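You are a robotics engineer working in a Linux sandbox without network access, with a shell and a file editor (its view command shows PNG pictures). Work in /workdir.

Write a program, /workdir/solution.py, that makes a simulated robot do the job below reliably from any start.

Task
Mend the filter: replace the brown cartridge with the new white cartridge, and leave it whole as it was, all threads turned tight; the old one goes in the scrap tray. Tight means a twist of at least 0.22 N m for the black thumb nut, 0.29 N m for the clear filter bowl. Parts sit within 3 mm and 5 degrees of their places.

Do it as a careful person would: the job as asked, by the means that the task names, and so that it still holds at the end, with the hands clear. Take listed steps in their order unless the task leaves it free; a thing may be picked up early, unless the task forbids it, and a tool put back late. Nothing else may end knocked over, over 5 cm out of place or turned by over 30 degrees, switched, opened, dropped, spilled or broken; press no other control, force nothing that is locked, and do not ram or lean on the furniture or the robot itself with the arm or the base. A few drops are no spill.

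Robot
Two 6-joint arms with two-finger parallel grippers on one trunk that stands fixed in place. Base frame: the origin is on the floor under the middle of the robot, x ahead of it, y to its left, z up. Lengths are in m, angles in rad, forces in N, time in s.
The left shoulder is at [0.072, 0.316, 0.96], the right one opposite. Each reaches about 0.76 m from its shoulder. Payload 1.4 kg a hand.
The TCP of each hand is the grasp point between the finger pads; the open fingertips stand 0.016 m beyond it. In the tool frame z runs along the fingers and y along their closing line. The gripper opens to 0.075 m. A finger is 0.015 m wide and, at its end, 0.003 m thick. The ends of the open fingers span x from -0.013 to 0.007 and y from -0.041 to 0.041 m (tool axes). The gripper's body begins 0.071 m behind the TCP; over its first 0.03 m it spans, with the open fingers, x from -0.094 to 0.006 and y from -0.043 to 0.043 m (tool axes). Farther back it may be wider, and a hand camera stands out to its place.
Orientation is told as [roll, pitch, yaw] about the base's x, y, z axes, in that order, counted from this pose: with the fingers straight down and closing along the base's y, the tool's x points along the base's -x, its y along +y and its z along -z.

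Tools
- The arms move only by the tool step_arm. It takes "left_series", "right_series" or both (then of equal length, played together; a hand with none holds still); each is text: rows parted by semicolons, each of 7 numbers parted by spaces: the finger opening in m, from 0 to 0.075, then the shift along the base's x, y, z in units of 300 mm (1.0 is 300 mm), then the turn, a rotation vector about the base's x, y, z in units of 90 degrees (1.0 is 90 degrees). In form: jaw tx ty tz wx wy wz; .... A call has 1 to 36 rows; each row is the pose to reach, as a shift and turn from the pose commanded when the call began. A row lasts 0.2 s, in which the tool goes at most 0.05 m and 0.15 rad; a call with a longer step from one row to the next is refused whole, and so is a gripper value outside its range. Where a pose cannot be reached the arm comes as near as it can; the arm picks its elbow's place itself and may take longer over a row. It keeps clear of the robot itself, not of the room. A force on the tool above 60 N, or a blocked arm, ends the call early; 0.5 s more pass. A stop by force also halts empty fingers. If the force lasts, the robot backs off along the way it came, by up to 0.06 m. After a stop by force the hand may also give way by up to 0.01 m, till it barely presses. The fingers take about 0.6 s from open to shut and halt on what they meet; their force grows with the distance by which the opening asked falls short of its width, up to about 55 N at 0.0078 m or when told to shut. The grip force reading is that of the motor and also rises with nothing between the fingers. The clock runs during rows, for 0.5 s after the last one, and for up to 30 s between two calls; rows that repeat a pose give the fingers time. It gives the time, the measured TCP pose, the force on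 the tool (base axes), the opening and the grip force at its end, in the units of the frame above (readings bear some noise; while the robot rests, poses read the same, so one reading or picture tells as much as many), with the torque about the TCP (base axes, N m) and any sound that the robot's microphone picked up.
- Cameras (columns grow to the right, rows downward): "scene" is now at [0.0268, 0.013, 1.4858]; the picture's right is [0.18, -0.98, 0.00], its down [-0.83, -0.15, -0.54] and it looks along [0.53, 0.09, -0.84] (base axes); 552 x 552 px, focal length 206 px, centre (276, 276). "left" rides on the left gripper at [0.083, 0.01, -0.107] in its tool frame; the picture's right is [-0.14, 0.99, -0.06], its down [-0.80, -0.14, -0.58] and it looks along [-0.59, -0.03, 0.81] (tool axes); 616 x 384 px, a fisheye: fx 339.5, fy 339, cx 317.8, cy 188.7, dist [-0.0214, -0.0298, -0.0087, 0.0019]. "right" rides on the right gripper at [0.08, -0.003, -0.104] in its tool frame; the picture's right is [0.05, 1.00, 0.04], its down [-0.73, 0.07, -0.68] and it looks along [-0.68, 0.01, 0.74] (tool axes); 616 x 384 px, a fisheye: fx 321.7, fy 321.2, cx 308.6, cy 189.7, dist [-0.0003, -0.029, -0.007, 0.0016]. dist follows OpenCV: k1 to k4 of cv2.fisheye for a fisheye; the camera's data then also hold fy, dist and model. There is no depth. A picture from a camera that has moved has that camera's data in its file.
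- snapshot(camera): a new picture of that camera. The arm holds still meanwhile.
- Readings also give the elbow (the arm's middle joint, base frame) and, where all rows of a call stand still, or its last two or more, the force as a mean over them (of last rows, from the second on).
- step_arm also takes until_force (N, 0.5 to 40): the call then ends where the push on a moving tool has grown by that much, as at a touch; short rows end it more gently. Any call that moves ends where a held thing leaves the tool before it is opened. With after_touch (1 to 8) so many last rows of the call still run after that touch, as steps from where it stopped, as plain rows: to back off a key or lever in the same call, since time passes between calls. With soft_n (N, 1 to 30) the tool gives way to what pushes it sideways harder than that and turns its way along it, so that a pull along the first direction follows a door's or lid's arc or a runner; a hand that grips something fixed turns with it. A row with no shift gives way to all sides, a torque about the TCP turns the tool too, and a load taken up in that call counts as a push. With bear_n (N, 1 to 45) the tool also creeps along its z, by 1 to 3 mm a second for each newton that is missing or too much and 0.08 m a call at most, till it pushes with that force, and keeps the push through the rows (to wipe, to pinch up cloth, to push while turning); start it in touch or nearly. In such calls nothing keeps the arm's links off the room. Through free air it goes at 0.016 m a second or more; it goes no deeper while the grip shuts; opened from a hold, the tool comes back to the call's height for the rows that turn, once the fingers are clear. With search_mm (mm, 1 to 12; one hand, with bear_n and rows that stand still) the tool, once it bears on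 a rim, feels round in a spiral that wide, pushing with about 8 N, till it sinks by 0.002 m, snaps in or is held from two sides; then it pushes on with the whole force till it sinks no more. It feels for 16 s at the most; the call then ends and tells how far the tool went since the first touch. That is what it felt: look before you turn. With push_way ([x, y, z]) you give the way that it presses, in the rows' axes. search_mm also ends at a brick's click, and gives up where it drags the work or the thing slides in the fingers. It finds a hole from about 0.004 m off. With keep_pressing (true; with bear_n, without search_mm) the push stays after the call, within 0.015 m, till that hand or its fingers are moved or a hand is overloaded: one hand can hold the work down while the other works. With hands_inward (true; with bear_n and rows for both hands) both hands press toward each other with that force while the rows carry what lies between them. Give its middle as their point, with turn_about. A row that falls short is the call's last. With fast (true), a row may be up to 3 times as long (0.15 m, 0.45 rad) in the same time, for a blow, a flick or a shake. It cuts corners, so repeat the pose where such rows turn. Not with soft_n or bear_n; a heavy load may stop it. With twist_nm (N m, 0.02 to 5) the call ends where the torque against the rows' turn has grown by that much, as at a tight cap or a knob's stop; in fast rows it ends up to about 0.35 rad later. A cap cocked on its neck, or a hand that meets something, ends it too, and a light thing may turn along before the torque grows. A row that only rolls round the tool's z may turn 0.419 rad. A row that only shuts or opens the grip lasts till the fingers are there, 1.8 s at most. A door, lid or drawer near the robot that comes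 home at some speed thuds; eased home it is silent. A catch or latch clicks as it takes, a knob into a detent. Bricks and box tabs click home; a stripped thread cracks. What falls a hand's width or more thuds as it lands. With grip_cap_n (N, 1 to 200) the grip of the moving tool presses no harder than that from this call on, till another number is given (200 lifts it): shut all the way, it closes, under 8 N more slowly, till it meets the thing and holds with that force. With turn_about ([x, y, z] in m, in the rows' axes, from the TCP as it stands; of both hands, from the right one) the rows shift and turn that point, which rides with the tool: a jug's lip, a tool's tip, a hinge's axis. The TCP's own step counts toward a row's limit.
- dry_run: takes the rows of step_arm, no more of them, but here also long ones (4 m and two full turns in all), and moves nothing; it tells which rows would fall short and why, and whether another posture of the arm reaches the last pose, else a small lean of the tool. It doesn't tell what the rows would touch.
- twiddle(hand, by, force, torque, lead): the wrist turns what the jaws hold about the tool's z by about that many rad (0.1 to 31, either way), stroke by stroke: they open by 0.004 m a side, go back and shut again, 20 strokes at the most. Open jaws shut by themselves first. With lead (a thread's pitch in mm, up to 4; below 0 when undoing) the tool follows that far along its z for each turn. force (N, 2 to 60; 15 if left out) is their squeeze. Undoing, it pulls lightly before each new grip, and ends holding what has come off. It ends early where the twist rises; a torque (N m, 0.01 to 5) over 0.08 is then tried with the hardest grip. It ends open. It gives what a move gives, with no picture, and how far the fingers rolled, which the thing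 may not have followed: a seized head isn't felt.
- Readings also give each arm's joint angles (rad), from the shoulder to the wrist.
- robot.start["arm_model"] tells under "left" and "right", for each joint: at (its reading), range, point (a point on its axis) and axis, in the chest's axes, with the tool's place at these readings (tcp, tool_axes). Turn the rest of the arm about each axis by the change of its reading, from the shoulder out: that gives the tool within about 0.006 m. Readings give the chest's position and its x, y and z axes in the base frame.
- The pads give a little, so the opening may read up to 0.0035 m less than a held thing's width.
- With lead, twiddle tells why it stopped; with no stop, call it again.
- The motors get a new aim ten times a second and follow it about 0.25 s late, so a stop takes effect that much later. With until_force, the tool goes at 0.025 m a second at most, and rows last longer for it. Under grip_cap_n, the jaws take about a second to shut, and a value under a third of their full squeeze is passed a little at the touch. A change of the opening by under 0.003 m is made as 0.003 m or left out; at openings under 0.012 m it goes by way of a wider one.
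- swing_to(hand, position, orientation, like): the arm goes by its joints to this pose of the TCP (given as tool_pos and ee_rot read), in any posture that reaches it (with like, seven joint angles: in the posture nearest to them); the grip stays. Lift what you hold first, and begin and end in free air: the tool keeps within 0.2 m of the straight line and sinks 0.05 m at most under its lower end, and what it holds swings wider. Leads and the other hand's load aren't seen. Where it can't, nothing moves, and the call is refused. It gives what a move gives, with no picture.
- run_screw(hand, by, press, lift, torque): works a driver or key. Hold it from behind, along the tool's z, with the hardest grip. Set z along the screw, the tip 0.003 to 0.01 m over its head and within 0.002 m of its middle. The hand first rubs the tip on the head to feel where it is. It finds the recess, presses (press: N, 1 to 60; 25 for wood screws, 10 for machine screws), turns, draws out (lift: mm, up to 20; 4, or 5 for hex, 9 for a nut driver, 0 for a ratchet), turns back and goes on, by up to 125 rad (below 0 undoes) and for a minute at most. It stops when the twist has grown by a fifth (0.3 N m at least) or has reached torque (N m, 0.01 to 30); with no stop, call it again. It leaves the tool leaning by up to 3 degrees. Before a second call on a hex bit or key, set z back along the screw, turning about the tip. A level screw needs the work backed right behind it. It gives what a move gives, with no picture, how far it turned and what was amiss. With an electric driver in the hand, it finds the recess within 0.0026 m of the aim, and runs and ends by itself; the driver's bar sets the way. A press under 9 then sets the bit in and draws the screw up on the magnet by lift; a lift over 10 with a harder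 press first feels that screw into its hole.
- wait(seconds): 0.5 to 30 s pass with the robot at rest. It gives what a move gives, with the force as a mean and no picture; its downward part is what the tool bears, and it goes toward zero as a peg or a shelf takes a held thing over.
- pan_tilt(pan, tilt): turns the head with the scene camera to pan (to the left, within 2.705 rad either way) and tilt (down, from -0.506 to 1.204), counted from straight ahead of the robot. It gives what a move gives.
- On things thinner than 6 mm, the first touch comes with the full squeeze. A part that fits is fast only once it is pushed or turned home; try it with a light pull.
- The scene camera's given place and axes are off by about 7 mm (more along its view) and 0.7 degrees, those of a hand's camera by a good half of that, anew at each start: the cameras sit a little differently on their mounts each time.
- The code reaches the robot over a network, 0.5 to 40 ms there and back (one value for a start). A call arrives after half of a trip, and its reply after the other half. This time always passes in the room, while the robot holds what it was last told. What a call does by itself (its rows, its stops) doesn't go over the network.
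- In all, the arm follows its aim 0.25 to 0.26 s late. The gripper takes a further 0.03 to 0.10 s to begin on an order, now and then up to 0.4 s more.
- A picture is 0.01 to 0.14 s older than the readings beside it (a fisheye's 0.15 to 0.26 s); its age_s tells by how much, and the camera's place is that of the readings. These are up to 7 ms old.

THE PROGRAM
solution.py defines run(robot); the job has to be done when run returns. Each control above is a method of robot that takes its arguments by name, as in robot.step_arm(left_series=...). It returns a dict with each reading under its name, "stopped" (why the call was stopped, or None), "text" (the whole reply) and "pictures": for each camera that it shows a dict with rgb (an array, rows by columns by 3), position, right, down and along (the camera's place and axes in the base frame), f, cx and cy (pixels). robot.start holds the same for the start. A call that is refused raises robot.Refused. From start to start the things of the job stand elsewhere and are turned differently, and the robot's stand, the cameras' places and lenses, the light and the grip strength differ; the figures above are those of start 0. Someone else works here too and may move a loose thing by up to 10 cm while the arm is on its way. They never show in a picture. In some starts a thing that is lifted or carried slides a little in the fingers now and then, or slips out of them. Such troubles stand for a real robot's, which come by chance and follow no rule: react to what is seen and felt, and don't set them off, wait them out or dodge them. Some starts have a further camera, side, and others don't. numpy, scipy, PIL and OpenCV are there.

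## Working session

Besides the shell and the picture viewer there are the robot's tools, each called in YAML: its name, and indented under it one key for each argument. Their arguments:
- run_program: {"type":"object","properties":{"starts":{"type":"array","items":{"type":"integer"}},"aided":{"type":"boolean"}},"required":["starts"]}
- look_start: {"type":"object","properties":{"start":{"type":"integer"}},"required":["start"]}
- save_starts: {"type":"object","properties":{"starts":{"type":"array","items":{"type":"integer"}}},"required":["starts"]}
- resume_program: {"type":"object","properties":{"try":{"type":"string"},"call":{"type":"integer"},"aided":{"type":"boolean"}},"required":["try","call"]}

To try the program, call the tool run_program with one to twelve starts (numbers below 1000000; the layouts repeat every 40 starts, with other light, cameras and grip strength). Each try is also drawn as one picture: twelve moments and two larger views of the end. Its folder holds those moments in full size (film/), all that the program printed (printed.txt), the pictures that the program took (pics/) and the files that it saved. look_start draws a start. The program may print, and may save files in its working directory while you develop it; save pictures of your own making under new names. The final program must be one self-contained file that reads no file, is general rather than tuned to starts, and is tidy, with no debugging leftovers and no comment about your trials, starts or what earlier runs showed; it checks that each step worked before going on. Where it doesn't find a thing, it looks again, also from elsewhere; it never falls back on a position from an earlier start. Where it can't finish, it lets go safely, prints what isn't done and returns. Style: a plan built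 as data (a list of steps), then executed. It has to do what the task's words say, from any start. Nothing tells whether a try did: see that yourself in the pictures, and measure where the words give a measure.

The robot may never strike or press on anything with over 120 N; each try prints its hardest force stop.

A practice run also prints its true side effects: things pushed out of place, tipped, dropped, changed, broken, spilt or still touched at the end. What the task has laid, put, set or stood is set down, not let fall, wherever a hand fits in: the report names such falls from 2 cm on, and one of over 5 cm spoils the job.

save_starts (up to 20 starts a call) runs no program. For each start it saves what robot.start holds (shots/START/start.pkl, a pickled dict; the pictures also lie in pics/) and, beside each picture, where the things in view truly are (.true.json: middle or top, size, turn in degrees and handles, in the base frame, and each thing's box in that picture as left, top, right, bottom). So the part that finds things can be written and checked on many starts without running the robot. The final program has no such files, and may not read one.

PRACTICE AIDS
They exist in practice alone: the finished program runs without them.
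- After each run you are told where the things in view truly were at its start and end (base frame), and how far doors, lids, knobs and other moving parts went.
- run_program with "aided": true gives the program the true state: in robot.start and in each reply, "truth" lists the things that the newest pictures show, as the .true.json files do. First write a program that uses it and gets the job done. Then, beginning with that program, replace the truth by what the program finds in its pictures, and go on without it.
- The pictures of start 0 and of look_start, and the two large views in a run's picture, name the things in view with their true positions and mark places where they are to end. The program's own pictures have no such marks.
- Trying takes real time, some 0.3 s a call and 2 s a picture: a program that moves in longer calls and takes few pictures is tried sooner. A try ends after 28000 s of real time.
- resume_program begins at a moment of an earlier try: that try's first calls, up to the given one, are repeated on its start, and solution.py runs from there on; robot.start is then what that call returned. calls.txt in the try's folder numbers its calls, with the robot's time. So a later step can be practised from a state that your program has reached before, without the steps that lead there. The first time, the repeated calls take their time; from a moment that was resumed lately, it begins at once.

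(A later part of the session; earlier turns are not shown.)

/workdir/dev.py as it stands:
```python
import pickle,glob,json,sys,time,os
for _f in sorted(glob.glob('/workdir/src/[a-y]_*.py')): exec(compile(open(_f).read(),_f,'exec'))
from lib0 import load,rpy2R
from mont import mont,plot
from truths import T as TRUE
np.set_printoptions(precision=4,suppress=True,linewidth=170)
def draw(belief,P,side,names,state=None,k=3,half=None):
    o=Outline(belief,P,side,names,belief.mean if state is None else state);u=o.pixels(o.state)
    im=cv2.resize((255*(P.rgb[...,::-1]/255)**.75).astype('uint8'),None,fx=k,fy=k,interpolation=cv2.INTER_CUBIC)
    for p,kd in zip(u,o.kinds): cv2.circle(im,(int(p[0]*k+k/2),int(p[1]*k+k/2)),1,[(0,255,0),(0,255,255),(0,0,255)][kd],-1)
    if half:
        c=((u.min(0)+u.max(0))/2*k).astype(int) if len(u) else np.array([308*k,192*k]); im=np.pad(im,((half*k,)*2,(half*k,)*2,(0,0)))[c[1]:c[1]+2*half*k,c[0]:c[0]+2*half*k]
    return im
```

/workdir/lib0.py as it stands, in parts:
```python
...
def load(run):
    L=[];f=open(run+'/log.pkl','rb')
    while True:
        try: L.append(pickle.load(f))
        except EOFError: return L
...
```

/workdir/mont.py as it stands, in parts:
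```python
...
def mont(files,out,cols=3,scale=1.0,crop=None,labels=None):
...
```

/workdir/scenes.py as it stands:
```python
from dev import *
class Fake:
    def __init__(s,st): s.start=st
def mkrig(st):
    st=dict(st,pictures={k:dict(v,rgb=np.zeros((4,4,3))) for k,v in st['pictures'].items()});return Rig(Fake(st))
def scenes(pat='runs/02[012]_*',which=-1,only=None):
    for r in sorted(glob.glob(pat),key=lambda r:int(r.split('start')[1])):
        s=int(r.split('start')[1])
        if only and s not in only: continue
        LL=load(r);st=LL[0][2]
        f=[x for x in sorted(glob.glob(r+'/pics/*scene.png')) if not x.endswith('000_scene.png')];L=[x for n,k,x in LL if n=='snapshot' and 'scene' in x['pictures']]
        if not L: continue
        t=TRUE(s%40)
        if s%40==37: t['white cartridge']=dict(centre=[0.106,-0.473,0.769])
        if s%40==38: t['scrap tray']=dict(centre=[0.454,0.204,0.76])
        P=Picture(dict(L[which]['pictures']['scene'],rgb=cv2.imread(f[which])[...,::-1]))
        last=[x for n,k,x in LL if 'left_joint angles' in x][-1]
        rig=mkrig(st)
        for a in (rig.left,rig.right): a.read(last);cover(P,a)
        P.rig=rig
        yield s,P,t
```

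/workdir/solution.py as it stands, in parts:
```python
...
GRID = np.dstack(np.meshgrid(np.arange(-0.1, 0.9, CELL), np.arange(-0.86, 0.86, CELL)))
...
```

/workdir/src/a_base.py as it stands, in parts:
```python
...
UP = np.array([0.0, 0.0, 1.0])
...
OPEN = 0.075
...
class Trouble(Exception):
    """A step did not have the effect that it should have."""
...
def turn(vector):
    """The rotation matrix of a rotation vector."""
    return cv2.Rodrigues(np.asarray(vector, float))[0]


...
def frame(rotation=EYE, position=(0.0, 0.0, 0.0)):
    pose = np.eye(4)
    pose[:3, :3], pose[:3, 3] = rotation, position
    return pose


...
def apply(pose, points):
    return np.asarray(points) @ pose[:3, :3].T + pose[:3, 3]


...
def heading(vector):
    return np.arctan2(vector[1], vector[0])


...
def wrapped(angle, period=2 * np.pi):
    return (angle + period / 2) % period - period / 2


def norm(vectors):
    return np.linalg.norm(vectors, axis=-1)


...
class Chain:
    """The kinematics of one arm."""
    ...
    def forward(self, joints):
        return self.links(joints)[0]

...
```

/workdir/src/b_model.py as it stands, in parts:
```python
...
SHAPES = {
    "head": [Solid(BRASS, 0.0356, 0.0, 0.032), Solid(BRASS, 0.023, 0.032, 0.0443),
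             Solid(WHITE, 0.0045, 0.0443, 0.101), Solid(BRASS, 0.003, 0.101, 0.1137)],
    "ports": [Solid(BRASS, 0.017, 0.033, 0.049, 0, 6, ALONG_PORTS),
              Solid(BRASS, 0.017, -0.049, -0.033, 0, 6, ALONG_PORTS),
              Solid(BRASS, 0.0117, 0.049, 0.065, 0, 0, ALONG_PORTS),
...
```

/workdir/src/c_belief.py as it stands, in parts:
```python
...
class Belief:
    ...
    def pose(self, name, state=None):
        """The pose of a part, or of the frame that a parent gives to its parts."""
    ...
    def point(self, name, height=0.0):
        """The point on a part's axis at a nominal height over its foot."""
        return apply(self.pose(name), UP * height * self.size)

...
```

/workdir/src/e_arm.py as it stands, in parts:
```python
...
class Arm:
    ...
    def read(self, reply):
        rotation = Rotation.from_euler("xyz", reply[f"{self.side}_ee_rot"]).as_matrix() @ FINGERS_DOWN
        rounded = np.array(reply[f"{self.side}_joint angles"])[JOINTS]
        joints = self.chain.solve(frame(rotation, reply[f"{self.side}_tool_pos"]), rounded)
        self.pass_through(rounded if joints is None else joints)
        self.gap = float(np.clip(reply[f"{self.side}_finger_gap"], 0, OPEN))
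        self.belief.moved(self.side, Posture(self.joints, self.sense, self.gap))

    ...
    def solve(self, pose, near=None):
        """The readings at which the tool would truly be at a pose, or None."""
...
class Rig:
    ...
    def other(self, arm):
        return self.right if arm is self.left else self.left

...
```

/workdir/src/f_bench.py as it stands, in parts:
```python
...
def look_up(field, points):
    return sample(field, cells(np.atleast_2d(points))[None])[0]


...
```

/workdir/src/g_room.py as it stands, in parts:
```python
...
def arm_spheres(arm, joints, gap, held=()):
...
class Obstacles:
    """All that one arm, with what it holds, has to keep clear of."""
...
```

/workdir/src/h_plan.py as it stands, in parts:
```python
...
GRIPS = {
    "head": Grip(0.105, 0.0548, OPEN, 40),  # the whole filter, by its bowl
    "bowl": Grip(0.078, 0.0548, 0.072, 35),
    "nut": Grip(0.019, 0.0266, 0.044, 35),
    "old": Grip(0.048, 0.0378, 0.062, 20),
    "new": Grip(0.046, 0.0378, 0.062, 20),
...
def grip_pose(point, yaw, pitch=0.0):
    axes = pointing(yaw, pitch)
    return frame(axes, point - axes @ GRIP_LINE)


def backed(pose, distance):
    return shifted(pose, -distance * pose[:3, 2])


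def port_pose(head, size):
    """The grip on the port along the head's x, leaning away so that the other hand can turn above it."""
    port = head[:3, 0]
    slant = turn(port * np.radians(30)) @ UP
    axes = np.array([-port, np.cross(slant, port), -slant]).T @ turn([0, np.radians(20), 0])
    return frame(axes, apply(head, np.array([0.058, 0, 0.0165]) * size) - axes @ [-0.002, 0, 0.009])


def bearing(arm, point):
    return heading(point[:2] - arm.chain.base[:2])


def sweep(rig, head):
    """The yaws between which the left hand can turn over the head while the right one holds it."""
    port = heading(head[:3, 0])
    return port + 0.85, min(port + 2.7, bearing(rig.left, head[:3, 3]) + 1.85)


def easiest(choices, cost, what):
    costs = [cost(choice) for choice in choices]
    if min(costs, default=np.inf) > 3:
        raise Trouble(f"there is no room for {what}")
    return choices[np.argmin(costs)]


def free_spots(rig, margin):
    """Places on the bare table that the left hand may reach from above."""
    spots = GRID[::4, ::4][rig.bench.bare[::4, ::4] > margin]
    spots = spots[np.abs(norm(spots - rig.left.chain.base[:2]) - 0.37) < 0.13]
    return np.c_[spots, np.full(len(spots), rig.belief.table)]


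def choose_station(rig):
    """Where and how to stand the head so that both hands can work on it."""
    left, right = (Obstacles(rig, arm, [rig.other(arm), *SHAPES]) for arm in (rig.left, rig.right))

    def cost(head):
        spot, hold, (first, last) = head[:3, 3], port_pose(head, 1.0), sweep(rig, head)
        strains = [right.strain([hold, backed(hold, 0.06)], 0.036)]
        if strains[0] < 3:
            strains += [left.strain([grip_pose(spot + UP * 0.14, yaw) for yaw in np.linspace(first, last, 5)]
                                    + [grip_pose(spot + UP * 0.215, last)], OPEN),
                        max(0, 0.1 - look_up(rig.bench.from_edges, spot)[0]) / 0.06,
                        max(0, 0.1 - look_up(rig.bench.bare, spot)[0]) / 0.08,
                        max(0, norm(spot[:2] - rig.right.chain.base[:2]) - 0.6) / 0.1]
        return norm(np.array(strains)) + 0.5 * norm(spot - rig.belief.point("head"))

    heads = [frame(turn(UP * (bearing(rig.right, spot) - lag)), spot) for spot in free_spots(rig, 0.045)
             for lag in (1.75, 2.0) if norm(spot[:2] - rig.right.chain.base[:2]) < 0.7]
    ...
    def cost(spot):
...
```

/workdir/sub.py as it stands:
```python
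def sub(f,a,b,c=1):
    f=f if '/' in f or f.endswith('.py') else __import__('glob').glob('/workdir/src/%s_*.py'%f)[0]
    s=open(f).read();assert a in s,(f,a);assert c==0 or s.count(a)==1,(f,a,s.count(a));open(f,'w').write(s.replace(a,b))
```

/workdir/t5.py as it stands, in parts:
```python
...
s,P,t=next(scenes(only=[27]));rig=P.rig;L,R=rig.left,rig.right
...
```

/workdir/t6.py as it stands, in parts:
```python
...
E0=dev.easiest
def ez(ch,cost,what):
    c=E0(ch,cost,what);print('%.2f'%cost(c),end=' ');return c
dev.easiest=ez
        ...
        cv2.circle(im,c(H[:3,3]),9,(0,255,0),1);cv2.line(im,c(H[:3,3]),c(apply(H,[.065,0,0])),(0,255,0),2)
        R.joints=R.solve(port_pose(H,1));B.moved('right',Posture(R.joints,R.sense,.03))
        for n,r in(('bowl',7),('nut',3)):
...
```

```bash
cd /workdir && python - <<'E'
from sub import sub
sub('a','joints = np.array([-heading(pose[:3, 3] - self.base), 0.7, 1.4, 1.0, 1.57, 0.0])','joints = np.array([heading(pose[:3, 3] - self.base) * self.axes[0, 2], 0.7, 1.6, 0.7, 1.57, 0.0])')
E
python t5.py | head -30; python - <<'E'
from dev import *
st=pickle.load(open('shots/0/start.pkl','rb'))
for sd in('left','right'):
    c=Chain(st,sd);rng=np.random.default_rng(0);bad=0;t=time.time();n=0
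    for i in range(1000):
        q=rng.uniform([-1.5,0,.4,-.6,1,-2],[1.5,1.5,2.7,1.5,2.1,2]);P=c.forward(q)
        if P[2,3]<.75 or norm(P[:2,3]-c.base[:2])<.15:continue
        n+=1;r=c.solve(P)
        if r is None or abs(r-q).max()>.01: bad+=1;print(q,r)
    print(sd,bad,n,time.time()-t,c.low,c.high)
E
```

```text
                                   [-0.8 -0.6 -0.4 -0.2 -0.   0.2  0.4  0.6  0.8  1.   1.2  1.4  1.6  1.8  2. ]
(0.38, 0.25) -50 az -170 [ 1.5  0.   1.6 -2. ] [-16 -14  -8  -7  -5   0   8  16  24  33  41  37  33  31  32]
(0.38, 0.25) -60 az -180 [ 1.3  0.1  1.7 -1.9] [-15  -9  -7  -5   0   7  15  23  32  40  37  33  31  32  28]
(0.38, 0.25) -70 az -190 [ 1.1  0.3  1.9 -1.7] [-10  -7  -6  -1   6  13  22  30  39  38  33  31  31  29  20]
(0.38, 0.25) -80 az -200 [ 0.8  0.5  2.  -1.5] [-7 -6 -2  4 12 21 29 38 38 34 31 31 30 21 13]
(0.44, 0.25) -50 az -175 [ 1.2  0.2  1.6 -2.1] [-17 -13  -6  -7  -3   3  11  19  28  36  40  35  32  31  32]
(0.44, 0.25) -60 az -185 [ 1.1  0.3  1.7 -1.9] [-13  -6  -7  -4   2  10  18  26  35  40  35  32  31  32  25]
(0.44, 0.25) -70 az -195 [ 0.8  0.5  1.9 -1.7] [-7 -7 -4  1  8 17 25 34 41 36 32 31 32 26 17]
(0.42, 0.15) -50 az -179 [ 1.8 -0.1  1.6 -2. ] [-15 -10  -7  -6  -1   6  14  22  31  39  38  34  31 -99 -99]
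(0.42, 0.15) -60 az -189 [ 1.7 -0.1  1.8 -1.8] [-11  -7  -6  -2   5  13  21  29  38  38  34  31  31 -99 -99]
(0.42, 0.15) -70 az -199 [ 1.5  0.1  1.9 -1.7] [ -7  -7  -2   4  11  20  28  37  39  34  32  31  31 -99 -99]
(0.42, 0.15) -80 az -209 [ 1.3  0.3  2.  -1.5] [ -7  -3   3  10  19  27  36  40  35  32  31  32  24 -99 -99]
(0.42, 0.15) -90 az -219 [ 1.   0.5  2.1 -1.3] [ -4   1   9  17  26  32  40  35  32  31  32  25  16 -99 -99]
(0.38, 0.03) -50 az -184 [ 2.4 -0.5  1.7 -2. ] [-13  -6  -7  -4   2  10  18  26  35  41  36  32 -99 -99 -99]
(0.38, 0.03) -60 az -194 [ 2.3 -0.3  1.8 -1.8] [ -8  -7  -4   1   8  17  25  34  41  36  33  31 -99 -99 -99]
(0.38, 0.03) -70 az -204 [ 2.1 -0.2  1.9 -1.6] [ -7  -5   0   7  15  24  32  41  37  33  31  32 -99 -99 -99]
(0.38, 0.03) -80 az -214 [ 2.  -0.   2.  -1.4] [ -6   0   6  14  23  31  40  37  33  31  31  28 -99 -99 -99]
(0.38, 0.03) -90 az -224 [ 1.8  0.2  2.1 -1.2] [ -1   5  13  22  26  33  38  34  31  31  29  21 -99 -99 -99]
-50 0 None
-50 -1.5 [ 1.1939  0.998   1.48    0.045   1.6181 -2.0393]
-50 1.5 None
-70 0 None
-70 -1.5 [ 1.2781  1.1644  1.1188  0.3022  1.8609 -1.6743]
-70 1.5 None
-90 0 None
-90 -1.5 None
-90 1.5 None
[-0.124   1.2418  0.4311  1.3371  2.0711 -1.4023] [-0.124   1.428   0.0499  1.532   2.0711 -1.4023]
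left 1 629 0.9216115474700928 [-2.5831 -1.5359  0.0349 -1.5359  0.0349 -2.0595] [3.0194 2.0595 3.0543 1.5359 3.1067 2.0595]
[-0.124   1.2418  0.4311  1.3371  2.0711 -1.4023] [-0.124   1.4285  0.0489  1.5326  2.0711 -1.4023]
right 1 629 0.9454324245452881 [-2.5831 -1.5359  0.0349 -1.5359  0.0349 -2.0595] [3.0194 2.0595 3.0543 1.5359 3.1067 2.0595]
```

```bash
cd /workdir && python - <<'E'
s=open('src/h_plan.py').read()
i=s.index('def port_pose')
s=s[:i]+'''def bearing(arm, point):
    return heading(point[:2] - arm.chain.base[:2])


def slant_side(rig, head):
    """The side of the ports on which the right arm stands: 1 for their right, -1 for their left."""
    return np.sign(wrapped(bearing(rig.right, head[:3, 3]) - heading(head[:3, 0])))


def port_pose(rig, head):
    """The grip on the port along the head's x, leaning away so that the other hand can turn above it."""
    port = head[:3, 0]
    slant = turn(port * np.radians(30) * slant_side(rig, head)) @ UP
    axes = np.array([-port, np.cross(slant, port), -slant]).T @ turn([0, np.radians(20), 0])
    return frame(axes, apply(head, np.array([0.058, 0, 0.0165]) * rig.belief.size) - axes @ [-0.002, 0, 0.009])


def sweep(rig, head):
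    """The yaws between which the left hand can turn over the head while the right one holds it."""
    middle = wrapped(heading(head[:3, 0]) + 1.78 * slant_side(rig, head))
    return middle - 0.9, min(middle + 0.9, bearing(rig.left, head[:3, 3]) + 1.8)


def easiest(choices, strain, what, drawback=lambda choice: 0.0):
    """The choice with the least of both drawback and strain; the latter takes long to reckon."""
    least, best = 3.0, None
    for choice in sorted(choices, key=drawback):
        if drawback(choice) < least and (cost := np.hypot(drawback(choice), strain(choice))) < least:
            least, best = cost, choice
    if best is None:
        raise Trouble(f"there is no room for {what}")
    return best


def short_of(wanted, value):
    return max(0.0, 1 - float(np.min(value)) / wanted)


def free_spots(rig, margin):
    """Places on the bare table that the left hand may reach from above."""
    spots = GRID[::3, ::3][rig.bench.bare[::3, ::3] > margin]
    spots = spots[np.abs(norm(spots - rig.left.chain.base[:2]) - 0.37) < 0.13]
    return np.c_[spots, np.full(len(spots), rig.belief.table)]


def choose_station(rig):
    """Where and how to stand the head so that both hands can work on it."""
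    left, right = (Obstacles(rig, arm, [rig.other(arm), *SHAPES]) for arm in (rig.left, rig.right))
    now = rig.belief.point("head")

    def drawback(head):
        spot = head[:3, 3]
        return norm(np.array([2 * short_of(0.11, look_up(rig.bench.from_edges, spot)),
                              short_of(0.1, look_up(rig.bench.bare, spot)),
                              3 * short_of(1.8, np.ptp(sweep(rig, head))),
                              max(0, norm(spot[:2] - rig.right.chain.base[:2]) - 0.6) / 0.1,
                              2 * norm(spot - now)]))

    def strain(head):
        spot, hold, (first, last) = head[:3, 3], port_pose(rig, head), sweep(rig, head)
        turning = [grip_pose(spot + UP * 0.135, yaw) for yaw in np.linspace(first, last - 0.2, 5)]
        return np.hypot(right.strain([hold, backed(hold, 0.06)], 0.036),
                        left.strain(turning + [grip_pose(spot + UP * 0.21, last - 0.2)], OPEN))

    heads = [frame(turn(UP * (bearing(rig.right, spot) + lag)), spot) for spot in free_spots(rig, 0.045)
             for lag in (-2.05, -1.8, 1.8, 2.05) if norm(spot[:2] - rig.right.chain.base[:2]) < 0.71]
    return easiest(heads, strain, "working on the filter", drawback)


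def choose_parking(rig, name):
    """A place for a part that is taken off: near the head, but out of both hands' way."""
    belief, obstacles = rig.belief, Obstacles(rig, rig.left)
    head, holder = belief.point("head"), arm_spheres(rig.right, rig.right.joints, rig.right.gap)
    others = [belief.point(other) for other, parent in belief.parents.items() if parent == "table"]

    def drawback(spot):
        return norm(np.array([1.5 * short_of(0.15, look_up(rig.bench.from_edges, spot)),
                              short_of(0.07, look_up(rig.bench.bare, spot)),
                              3 * short_of(0.13, norm(others - spot)),
                              3 * short_of(0.13, norm(holder[:, :2] - spot[:2])),
                              3 * norm(spot - head)]))

    def strain(spot):
        hands = [grip_pose(spot + UP * GRIPS[name].height, bearing(rig.left, spot) + yaw) for yaw in (-1.3, 0, 1.3)]
        return min(obstacles.strain([hand, backed(hand, 0.06)], GRIPS[name].opening) for hand in hands)

    return easiest(free_spots(rig, 0.035), strain, f"setting the {name} down", drawback)


'''
open('src/h_plan.py','w').write(s)
from sub import sub
sub('t6.py','''def ez(ch,cost,what):
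    c=E0(ch,cost,what);print('%.2f'%cost(c),end=' ');return c''','''def ez(ch,cost,what,d):
    c=E0(ch,cost,what,d);print('%.2f/%.2f'%(cost(c),d(c)),end=' ');return c''')
sub('t6.py','port_pose(H,1)','port_pose(rig,H)')
E
python t6.py
```

```text
0: 0.52/1.31 0.00/0.52 0.16/1.20 [0.416 0.292] L 0.36 R 0.69 edge 0.079 [0.4  1.78] 7.3s
1: 0.52/1.20 0.00/0.83 0.03/1.00 [0.416 0.1  ] L 0.41 R 0.54 edge 0.064 [-0.33  1.29] 2.5s
2: 0.43/0.68 0.00/0.59 0.47/1.23 [0.452 0.22 ] L 0.40 R 0.65 edge 0.104 [0.04 1.6 ] 7.7s
3: 0.48/0.58 0.10/0.46 0.58/0.72 [0.452 0.196] L 0.41 R 0.63 edge 0.117 [0.02 1.54] 3.9s
4: 0.46/0.70 0.10/0.41 0.00/0.67 [0.44  0.232] L 0.39 R 0.65 edge 0.109 [0.07 1.62] 2.2s
5: 0.91/0.91 0.46/1.00 0.73/1.05 [0.452 0.1  ] L 0.44 R 0.56 edge 0.078 [-0.08  1.33] 9.0s
6: 0.43/0.69 0.12/0.45 0.63/0.77 [0.452 0.22 ] L 0.40 R 0.65 edge 0.098 [0.04 1.6 ] 2.0s
7: 0.62/0.42 0.84/1.06 1.45/1.40 [0.428 0.1  ] L 0.42 R 0.54 edge 0.097 [-0.34  1.3 ] 8.6s
8: 0.46/0.83 0.03/0.49 0.41/0.81 [0.44  0.232] L 0.39 R 0.65 edge 0.086 [0.07 1.62] 3.7s
9: 0.43/0.68 0.00/0.54 0.47/1.27 [0.452 0.22 ] L 0.40 R 0.65 edge 0.102 [0.04 1.6 ] 7.8s
10: 0.49/0.59 0.09/0.46 0.52/0.73 [0.452 0.196] L 0.41 R 0.63 edge 0.104 [0.02 1.54] 3.6s
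11: 0.52/0.63 0.00/0.54 0.66/1.26 [0.44  0.208] L 0.39 R 0.63 edge 0.106 [0.05 1.56] 7.7s
12: 0.52/1.28 0.03/0.39 0.00/0.66 [0.416 0.292] L 0.36 R 0.69 edge 0.082 [0.4  1.78] 3.1s
13: 0.35/0.90 0.00/0.51 0.59/1.17 [0.308 0.34 ] L 0.25 R 0.69 edge 0.100 [0.03 1.83] 9.7s
14: 0.48/0.58 0.09/0.46 0.00/0.78 [0.452 0.196] L 0.41 R 0.63 edge 0.119 [0.02 1.54] 3.8s
15: 0.40/0.50 0.00/0.39 0.00/0.74 [0.392 0.208] L 0.34 R 0.61 edge 0.088 [-0.18  1.53] 0.6s
16: 0.34/0.60 0.00/0.39 0.00/0.77 [0.296 0.22 ] L 0.25 R 0.57 edge 0.100 [-0.03  1.47] 3.3s
17: 0.72/1.12 0.00/1.06 0.03/1.11 [0.368 0.004] L 0.43 R 0.43 edge 0.080 [-0.39  1.03] 4.8s
18: 0.48/0.58 0.08/0.46 0.43/0.71 [0.452 0.196] L 0.41 R 0.63 edge 0.113 [0.02 1.54] 3.6s
19: 0.63/0.71 0.29/0.50 0.25/0.91 [0.464 0.184] L 0.42 R 0.63 edge 0.086 [-0.    1.52] 2.8s
21: 0.14/1.23 0.00/0.81 0.03/1.08 [0.368 0.148] L 0.34 R 0.54 edge 0.058 [-0.2   1.34] 0.3s
22: 0.29/0.56 0.00/0.39 0.25/0.71 [0.38  0.256] L 0.32 R 0.64 edge 0.104 [-0.12  1.66] 3.8s
23: 0.27/0.29 0.00/0.39 0.03/0.67 [0.392 0.232] L 0.34 R 0.63 edge 0.130 [-0.16  1.6 ] 1.7s
24: 0.46/1.02 0.10/0.41 0.00/0.73 [0.44  0.232] L 0.39 R 0.65 edge 0.072 [0.07 1.62] 3.1s
25: 0.24/0.28 0.08/0.39 0.54/1.16 [0.368 0.22 ] L 0.32 R 0.60 edge 0.153 [-0.13  1.55] 3.3s
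26: 0.72/1.14 0.00/1.09 0.03/1.19 [ 0.344 -0.02 ] L 0.43 R 0.40 edge 0.087 [-0.39  0.96] 5.6s
27: 0.16/1.19 0.00/1.07 0.09/1.02 [0.332 0.064] L 0.36 R 0.45 edge 0.082 [-0.24  1.09] 0.6s
28: 0.40/1.22 0.03/0.39 0.34/0.66 [0.428 0.28 ] L 0.37 R 0.69 edge 0.087 [0.38 1.75] 5.5s
30: 0.43/0.70 0.00/0.54 0.51/1.35 [0.452 0.22 ] L 0.40 R 0.65 edge 0.101 [0.04 1.6 ] 8.1s
31: 0.27/1.40 0.03/0.95 0.21/1.24 [0.404 0.172] L 0.37 R 0.58 edge 0.055 [-0.23  1.44] 1.2s
36: 0.76/0.62 0.49/0.90 1.19/1.75 [0.404 0.04 ] L 0.43 R 0.48 edge 0.087 [-0.39  1.15] 7.7s
37: 0.90/0.55 0.57/1.21 1.12/1.62 [0.452 0.1  ] L 0.44 R 0.56 edge 0.083 [-0.37  1.33] 8.8s
38: 0.39/1.09 0.00/1.01 0.24/1.00 [0.368 0.052] L 0.40 R 0.47 edge 0.089 [-0.32  1.12] 1.1s
39: 0.40/1.15 0.00/0.47 0.33/0.88 [0.428 0.28 ] L 0.37 R 0.69 edge 0.099 [0.38 1.75] 7.6s
```

View /workdir/v/a.png

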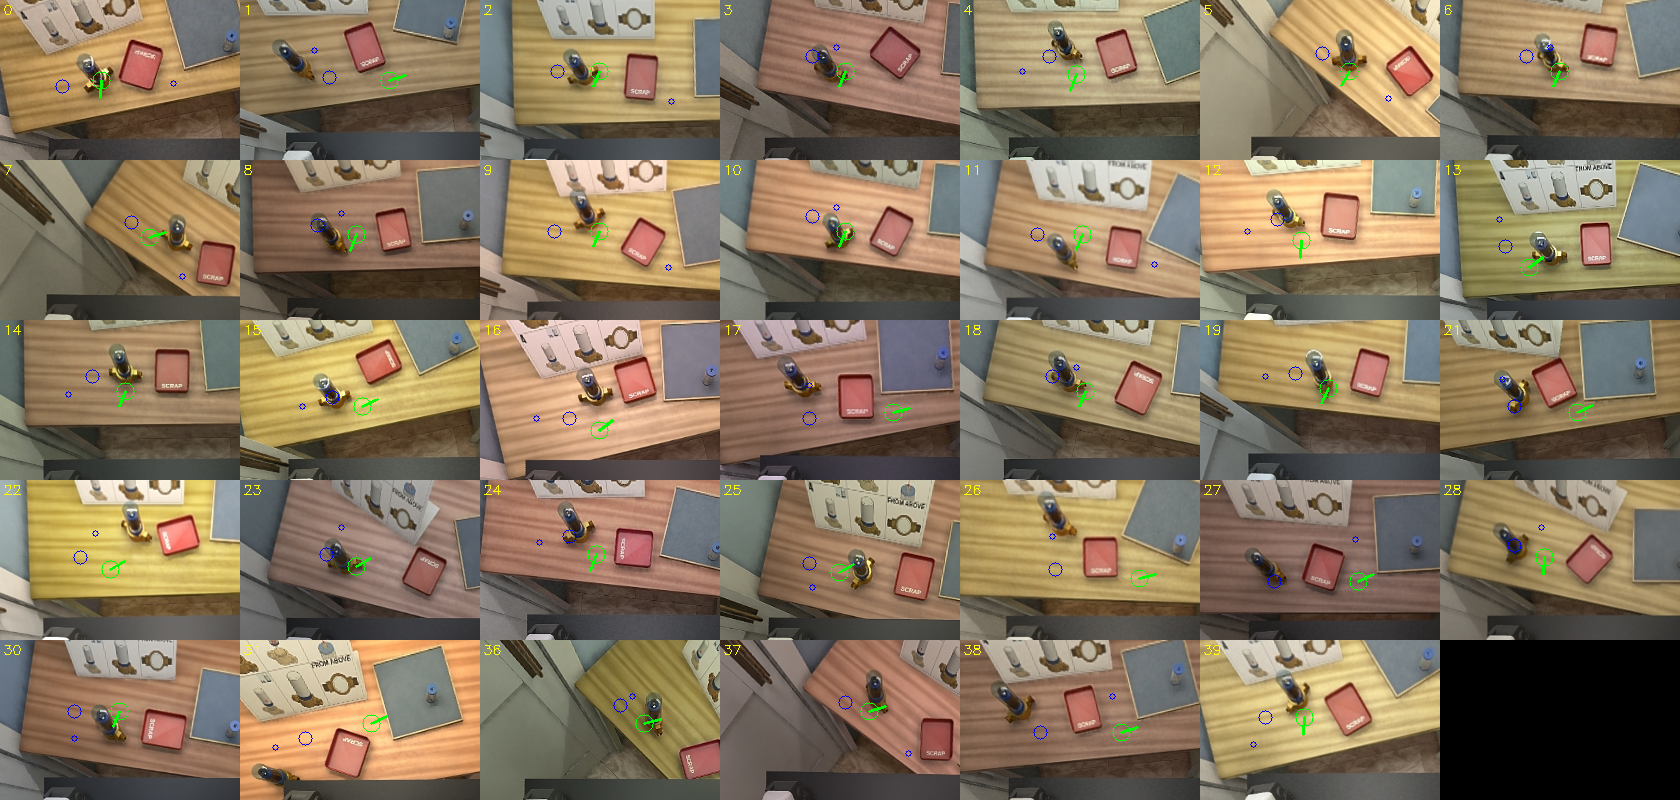

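```bash
cd /workdir
grep -v '^look' runs/019_start32/out.txt | cut -c1-230 | tail -42; grep -v '^look' runs/017_start32/out.txt | cut -c1-200 | grep -E '^[0-9]+ F' | tail -8; grep -A3 '^F' runs/015_start32/out.txt | cut -c1-200 | head -14
```

```text
 #343 t=620 head [0.397, 0.254, 0.789] y-71 t0 | nut [0.398, 0.254, 0.843] y153 t0 | bowl [0.379, 0.416, 0.781] y-101 t0 | old [0.397, 0.253, 0.806] y-64 t0
[0.     0.     0.1033 0.     0.     0.    ]
20 625.4 12.5 F [-9.0, 2.8, -0.7] T [-0.2, -0.06, 0.14] gap 0.0264 lag [  8.  18. -22.  -2.   3. -15.] L [-2.3  1.1 -1.6 -1.6  9.7  5.6] R [ 0.2  0.1  0.2  0.1  0.  -0.9]
 #345 t=625 head [0.397, 0.254, 0.789] y-71 t0 | nut [0.397, 0.254, 0.842] y57 t0 | bowl [0.379, 0.416, 0.781] y-101 t0 | old [0.397, 0.253, 0.805] y-61 t0
[0.     0.     0.1032 0.     0.     0.    ]
21 630.7 11.5 F [-9.6, 3.1, -0.6] T [-0.17, -0.13, 0.11] gap 0.0270 lag [ 10.  24. -24.  -3.   3. -12.] L [-2.9  1.7 -0.3 -2.1  7.9  4.6] R [ 0.   0.1  0.   0.2  0.4 -0.1]
 #347 t=631 head [0.396, 0.254, 0.789] y-71 t0 | nut [0.397, 0.254, 0.842] y-39 t0 | bowl [0.379, 0.416, 0.781] y-101 t0 | old [0.396, 0.253, 0.805] y-61 t0
[0.     0.     0.1027 0.     0.     0.    ]
22 635.9 10.8 F [-9.2, 2.4, 0.4] T [-0.13, -0.11, 0.36] gap 0.0264 lag [  8.  18. -17.  -4.  -3. -42.] L [-1.3  0.6 -0.7  3.2  6.2 33.4] R [  2.3  -0.9  -0.2  -1.3  -0.5 -18. ]
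 #349 t=636 head [0.402, 0.253, 0.789] y-72 t0 | nut [0.402, 0.253, 0.842] y-89 t0 | bowl [0.379, 0.416, 0.781] y-101 t0 | old [0.401, 0.253, 0.805] y-61 t0
[0.    0.    0.103 0.    0.    0.   ]
saved s9 349
0 F [-7.7, -2.3, -0.8] T [0.08, -0.22, 0.57] gap 0.0264 lag [ -6.  22. -19.  11.  -1. -64.] L [ 1.9  0.  -0.2  0.3 -1.2 -9.9] R [ 0.1  0.   0.   0.6  0.8 -1.4] []
1 F [-6.8, -2.4, -0.5] T [0.05, 0.01, 0.76] gap 0.0264 lag [ -1.  23. -21.  12.   3. -78.] L [  2.2  -0.3  -0.1  -2.2  -1.9 -54.8] R [ 0.2  0.1  0.1  2.   2.7 -4.7] []
2 F [-6.9, -2.4, -0.7] T [0.07, 0.05, 0.77] gap 0.0264 lag [  0.  23. -21.  13.   4. -85.] L [   2.7   -0.4   -0.2   -2.9   -3.2 -107.7] R [ 0.7 -0.   0.2  2.7  3.8 -9.9] []
 #356 t=646 head [0.404, 0.254, 0.789] y-73 t0 | nut [0.404, 0.254, 0.842] y-95 t0 | bowl [0.379, 0.416, 0.781] y-101 t0 | old [0.403, 0.253, 0.805] y-62 t0
3 F [-8.6, -1.1, -0.6] T [-0.12, 0.04, 0.8] gap 0.0264 lag [  4.  21. -17.  11.  11. -95.] L [   3.5   -0.9    0.    -1.    -3.1 -159.1] R [  1.1  -0.    0.3   4.5   6.5 -16.1] []
4 F [-7.5, -1.4, 0.3] T [-0.06, -0.02, 0.86] gap 0.0264 lag [   1.   22.  -19.   13.    3. -102.] L [   3.7   -0.8    0.1   -2.5   -4.8 -210.3] R [  1.3   0.    0.4   5.6   7.9 -18.6] []
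5 F [-6.8, -1.6, -0.3] T [-0.16, 0.1, 0.94] gap 0.0264 lag [   9.   19.  -15.   13.   13. -100.] L [   4.5   -0.2   -0.2   -2.2   -5.  -270.4] R [  1.9  -0.    0.5   7.6  10.9 -27. ] []
 #360 t=650 head [0.407, 0.254, 0.789] y-75 t0 | nut [0.407, 0.255, 0.842] y-104 t0 | bowl [0.379, 0.416, 0.781] y-101 t0 | old [0.406, 0.254, 0.805] y-64 t0
6 F [-7.5, -1.7, 0.1] T [-0.15, -0.07, 0.98] gap 0.0264 lag [  10.   21.  -18.   16.   14. -108.] L [   4.4    0.3   -0.1   -2.2   -7.1 -319.8] R [  2.   -0.    0.6   8.3  11.8 -28.7] []
7 F [-7.3, 0.0, 0.0] T [-0.07, 0.05, 1.04] gap 0.0264 lag [  13.   22.  -19.   19.   17. -115.] L [   5.     0.6   -0.2   -4.1   -9.6 -370. ] R [  2.3   0.1   0.7  10.7  15.1 -34.4] []
8 F [-6.5, 0.5, -0.4] T [-0.21, -0.24, 1.16] gap 0.0264 lag [  15.   24.  -22.   23.   16. -120.] L [   5.     1.    -0.1   -3.   -12.1 -423. ] R [  2.4   0.2   0.9  12.1  15.5 -36. ] []
 #364 t=653 head [0.409, 0.255, 0.789] y-76 t1 | nut [0.409, 0.255, 0.842] y-112 t1 | bowl [0.379, 0.416, 0.781] y-101 t0 | old [0.408, 0.254, 0.806] y-65 t1
9 F [-8.1, -0.5, -0.1] T [-0.12, -0.22, 1.14] gap 0.0264 lag [  16.   19.  -14.   15.   17. -118.] L [   5.4    1.2   -0.    -4.    -8.6 -484.1] R [  2.4   0.2   0.9  12.1  15.5 -36. ] []
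10 F [-5.6, 0.0, -0.5] T [-0.16, 0.09, 1.01] gap 0.0264 lag [  16.   21.  -17.   18.   18. -115.] L [   4.8    0.9   -0.    -4.1  -10.6 -547.4] R [  2.5   0.2   0.9  12.1  15.5 -36. ] []
11 F [-8.3, 0.2, -0.3] T [-0.12, -0.35, 0.96] gap 0.0261 lag [  13.   23.  -19.   21.    9. -105.] L [   4.5    1.3    0.     4.7  -11.9 -620.4] R [  2.4   0.3   1.   12.4  15.8 -35.7] []
 #368 t=656 head [0.409, 0.255, 0.789] y-77 t1 | nut [0.409, 0.256, 0.842] y-115 t1 | bowl [0.379, 0.416, 0.781] y-101 t0 | old [0.408, 0.255, 0.806] y-65 t1
12 F [-7.5, 0.6, 0.0] T [-0.01, 0.1, 0.96] gap 0.0258 lag [  13.   23.  -18.   19.    0. -103.] L [   4.4    1.2    0.2    3.4  -12.6 -681.4] R [  2.4   0.3   1.   12.4  15.7 -35.7] []
13 F [-8.8, 1.9, -0.2] T [-0.05, -0.16, 1.08] gap 0.0255 lag [  17.   23.  -18.   19.    2. -115.] L [   4.4    1.7    0.3    1.8  -12.7 -726.3] R [  2.4   0.3   1.   12.4  15.7 -35.7] []
14 F [-8.7, 1.3, -0.1] T [-0.04, -0.24, 1.2] gap 0.0255 lag [  18.   26.  -21.   21.    1. -129.] L [   4.4    1.6    0.3    3.9  -13.9 -771.6] R [  2.4   0.3   1.   12.8  16.2 -36.5] []
 #372 t=660 head [0.409, 0.255, 0.789] y-77 t1 | nut [0.409, 0.256, 0.842] y-117 t1 | bowl [0.379, 0.416, 0.781] y-101 t0 | old [0.409, 0.255, 0.806] y-65 t1
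15 F [-8.5, 1.5, 0.3] T [-0.26, -0.13, 1.24] gap 0.0255 lag [  19.   22.  -17.   20.    2. -134.] L [   5.1    1.7    0.2    3.   -14.  -824.6] R [  2.5   0.3   1.   12.8  16.2 -36.5] []
16 F [-7.4, 1.8, -0.3] T [-0.29, -0.19, 1.31] gap 0.0258 lag [  21.   22.  -15.   21.    3. -141.] L [   5.9    1.7    0.3    3.4  -16.  -876.7] R [  2.7   0.1   1.   12.8  16.1 -37. ] []
17 F [-7.1, 0.5, 0.8] T [-0.14, -0.08, 1.4] gap 0.0258 lag [  22.   25.  -20.   26.    4. -145.] L [   5.     2.     0.2    3.6  -17.  -930.9] R [  2.7   0.1   1.   12.9  16.1 -37. ] []
 #376 t=663 head [0.411, 0.254, 0.789] y-77 t1 | nut [0.411, 0.255, 0.842] y-124 t1 | bowl [0.379, 0.416, 0.781] y-101 t0 | old [0.411, 0.254, 0.806] y-66 t1
18 F [-7.6, 1.7, -0.1] T [-0.28, -0.07, 1.43] gap 0.0258 lag [  24.   25.  -19.   26.   12. -150.] L [   5.4    2.3    0.3    5.6  -18.7 -984. ] R [  2.9   0.4   1.3  14.4  15.  -37. ] []
19 F [-8.8, 0.8, 0.0] T [-0.08, -0.21, 1.43] gap 0.0258 lag [  24.   21.  -13.   24.    5. -153.] L [    6.6     1.6     0.2     4.3   -20.8 -1040.8] R [  3.4   0.1   1.3  14.4  14.9 -37.9] []
20 F [-2.5, 2.0, 2.4] T [-0.23, -0.03, 1.55] gap 0.0258 lag [  26.   23.   -1.   29.   14. -162.] L [    5.6     2.2     0.1     5.8   -20.3 -1090. ] R [  3.4   0.1   1.3  14.4  14.9 -37.9] []
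 #380 t=666 head [0.413, 0.254, 0.789] y-78 t1 | nut [0.412, 0.254, 0.842] y-131 t1 | bowl [0.379, 0.416, 0.781] y-101 t0 | old [0.412, 0.253, 0.806] y-67 t1
21 F [-7.6, 1.8, -0.6] T [-0.44, -0.22, 1.5] gap 0.0261 lag [  25.   24.  -17.   30.   12. -160.] L [    5.7     2.3     0.3     8.5   -21.7 -1153. ] R [  3.4   0.1   1.3  14.4  14.9 -37.9] []
real time 316.42712783813477 cpu 3.937383074
18 F [7.7, -0.9, -3.6] T [0.14, 0.03, -0.07] gap 0.0264 lag [ -3. -36.   4.  -7. -15.  20.] L [ 0.  -0.2  1.2  0.1 -1.5 -6.1] R [ 0.3  0.3  0.4  2.3 -0.7 -1. ]
19 F [7.9, -0.4, -2.8] T [0.02, -0.01, -0.09] gap 0.0261 lag [ -1. -33.   0. -10. -16.  22.] L [-1.4  0.   1.3  1.2  0.8 -8.1] R [ 0.2  0.3  0.3  1.4 -0.5 -0.6]
20 F [6.4, -0.3, -4.0] T [0.13, -0.06, -0.1] gap 0.0258 lag [ -0. -36.   5. -15. -17.  23.] L [-1.4  0.4  1.3  2.4  5.  -8.9] R [ 0.2  0.2  0.2  1.5 -0.5 -0.3]
21 F [7.3, -0.5, -2.9] T [0.08, -0.15, -0.11] gap 0.0258 lag [ -1. -39.   7. -13. -18.  26.] L [ -0.8   0.2   0.9   2.7   4.2 -12.8] R [ 0.1  0.  -0.   1.2 -0.2 -1.1]
22 F [8.2, 0.8, -3.1] T [-0.18, 0.12, -0.1] gap 0.0261 lag [ -2. -34.   3. -13. -17.  17.] L [-1.5  0.1  1.4  2.1  3.7 -3.6] R [ 0.1  0.2  0.2  1.7 -1.1 -0.8]
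23 F [7.1, 1.0, -1.7] T [0.09, -0.11, -0.09] gap 0.0261 lag [ -0. -37.   5. -13. -19.  27.] L [ -1.5   0.4   1.    3.3   4.8 -13. ] R [ 0.1  0.   0.1 -0.3  0.1 -0.2]
24 F [7.5, -0.7, -2.7] T [0.08, -0.05, -0.1] gap 0.0264 lag [ -0. -38.   6. -12. -15.  24.] L [ -0.8  -0.1   1.    0.3   3.5 -10.8] R [ 0.1  0.1  0.1  1.3 -0.6 -0.2]
25 F [7.5, -1.5, 0.1] T [0.07, 0.06, -0.08] gap 0.0264 lag [ -3. -22.  11.  -6.  -8.  17.] L [  4.3  -1.2   7.4  -5.8 -24.1  -3.5] R [-0.  -0.  -0.1  0.6 -0.3 -0.1]
F [2.3, 1.2, 3.6] T [-0.12, 0.0, -0.02] gap 0.0557 lag [ 3. 16. 14.  1. -3.  4.]
look 19  left head 0.57 642 [ 0.2839 -0.3715  0.3262]
 #19 t=27 head [0.405, 0.391, 0.789] y-82 t0 | nut [0.405, 0.391, 0.842] y-82 t0 | bowl [0.405, 0.391, 0.816] y145 t0 | old [0.405, 0.391, 0.805] y-82 t0 | new [0.508, -0.211, 0.769] y-178 t0
F [3.0, 1.3, -9.4] T [0.04, -0.14, 0.01] gap 0.0557 lag [  2. -38. -23.  28.  -0.  -2.] [-0.0015 -0.0147 -0.0098  0.0133 -0.0012  0.0006]
look 26  left head 0.55 644 [-0.0246  0.0219  0.0005]
 #26 t=35 head [0.406, 0.391, 0.809] y-81 t0 | nut [0.407, 0.391, 0.862] y-81 t0 | bowl [0.406, 0.391, 0.836] y146 t0 | old [0.406, 0.391, 0.825] y-81 t0 | new [0.508, -0.211, 0.769] y-178 t0
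F [3.0, -0.3, 10.4] T [-0.1, -0.05, 0.06] gap 0.0557 lag [  1.  47.  51. -77.  -1.   3.] [-0.0011 -0.0001 -0.0022  0.0015  0.0101  0.004 ]
look 34  left head 0.54 521 [ 0.2265  0.1584 -1.0532]
 #34 t=46 head [0.397, 0.251, 0.789] y-69 t0 | nut [0.397, 0.251, 0.842] y-69 t0 | bowl [0.397, 0.251, 0.816] y157 t0 | old [0.397, 0.251, 0.805] y-69 t0 | new [0.508, -0.211, 0.769] y-178 t0
look 37  right head 0.66 297 [-27.9289   1.8309   1.4495]
--
F [-7.8, -9.0, 4.5] T [0.05, -0.04, 0.08] gap 0.0360 lag [  4.  25. -22.  20.   5.   7.] [-0.0001 -0.0006  0.0014  0.0012 -0.002  -0.0004]
look 52  right head 0.49 699 [ 1.1305 -0.6885  0.5547]
 #52 t=73 head [0.397, 0.251, 0.789] y-69 t0 | nut [0.397, 0.251, 0.842] y-69 t0 | bowl [0.397, 0.251, 0.816] y157 t0 | old [0.397, 0.251, 0.805] y-69 t0 | new [0.508, -0.211, 0.769] y-178 t0
```

```bash
cd /workdir && python mont.py v/a.png 3 0.33 runs/018_start32/fit305.jpg runs/018_start32/fit306.jpg runs/018_start32/fit291.jpg runs/018_start32/fit288.jpg runs/019_start32/fit349.jpg runs/017_start32/fit139.jpg
```

```text
(no output)
```

View /workdir/v/a.png

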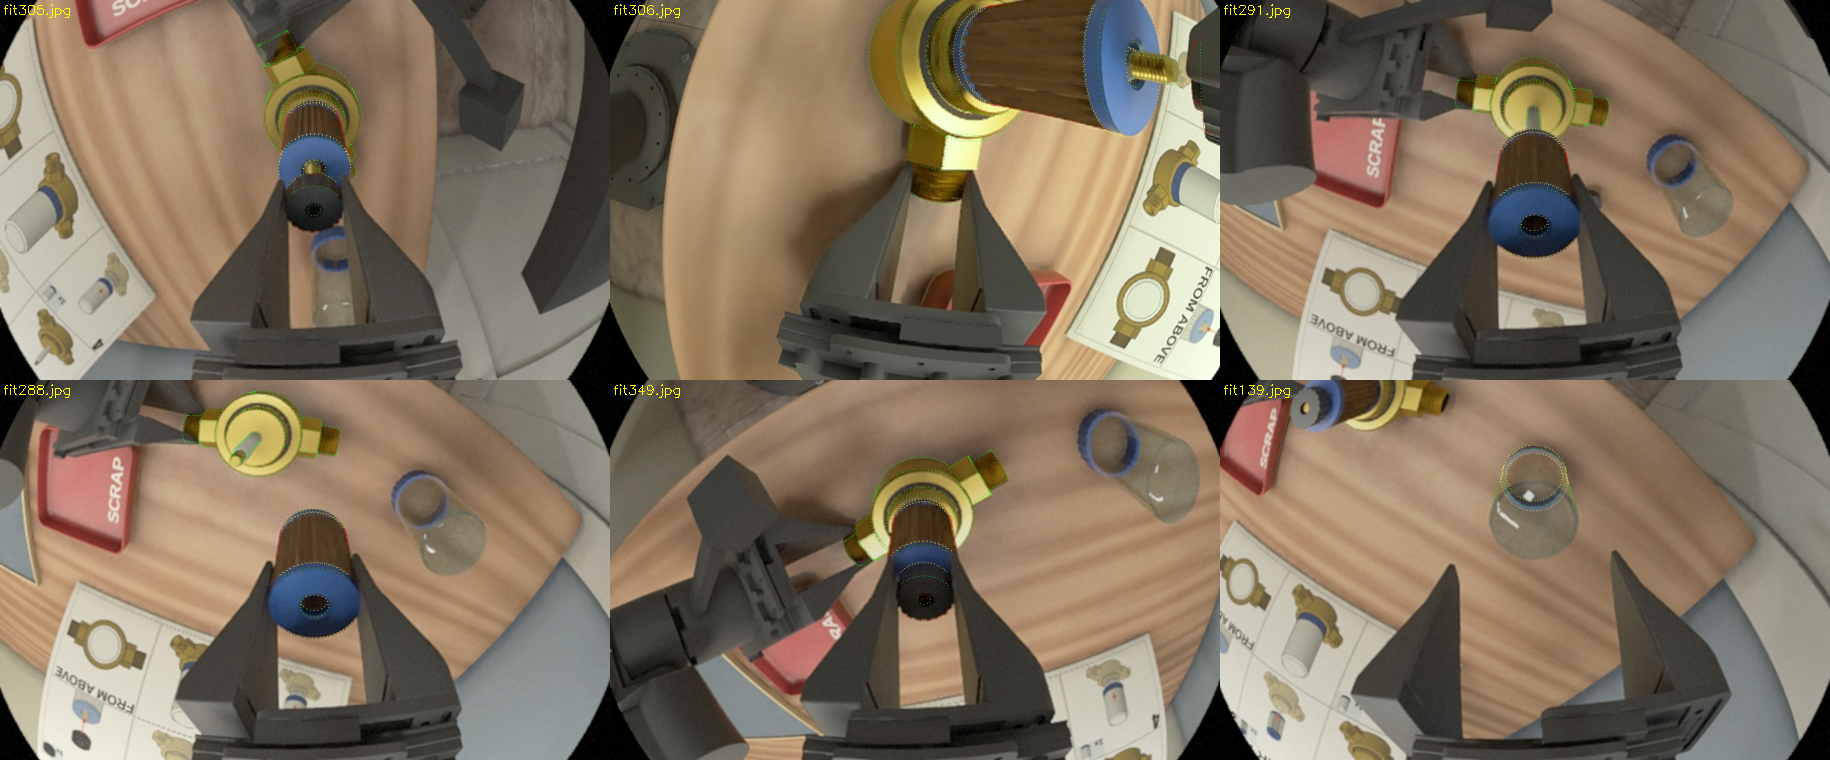

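```bash
cd /workdir && python - <<'E'
import cv2
from mont import mont
def c(f,x,y,h): 
    im=cv2.imread(f);x=min(max(x,h),616-h);y=min(max(y,h),384-h);return cv2.resize(im[3*(y-h):3*(y+h),3*(x-h):3*(x+h)],(500,500),interpolation=cv2.INTER_CUBIC)
mont([c('runs/018_start32/fit288.jpg',255,55,55),c('runs/018_start32/fit289.jpg',420,100,160),c('runs/018_start32/fit318.jpg',530,70,80),c('runs/017_start32/fit139.jpg',318,120,70),c('runs/018_start32/fit272.jpg',318,140,60),c('runs/017_start32/fit145.jpg',530,70,80)],'v/a.png',3)
E
```

```text
(no output)
```

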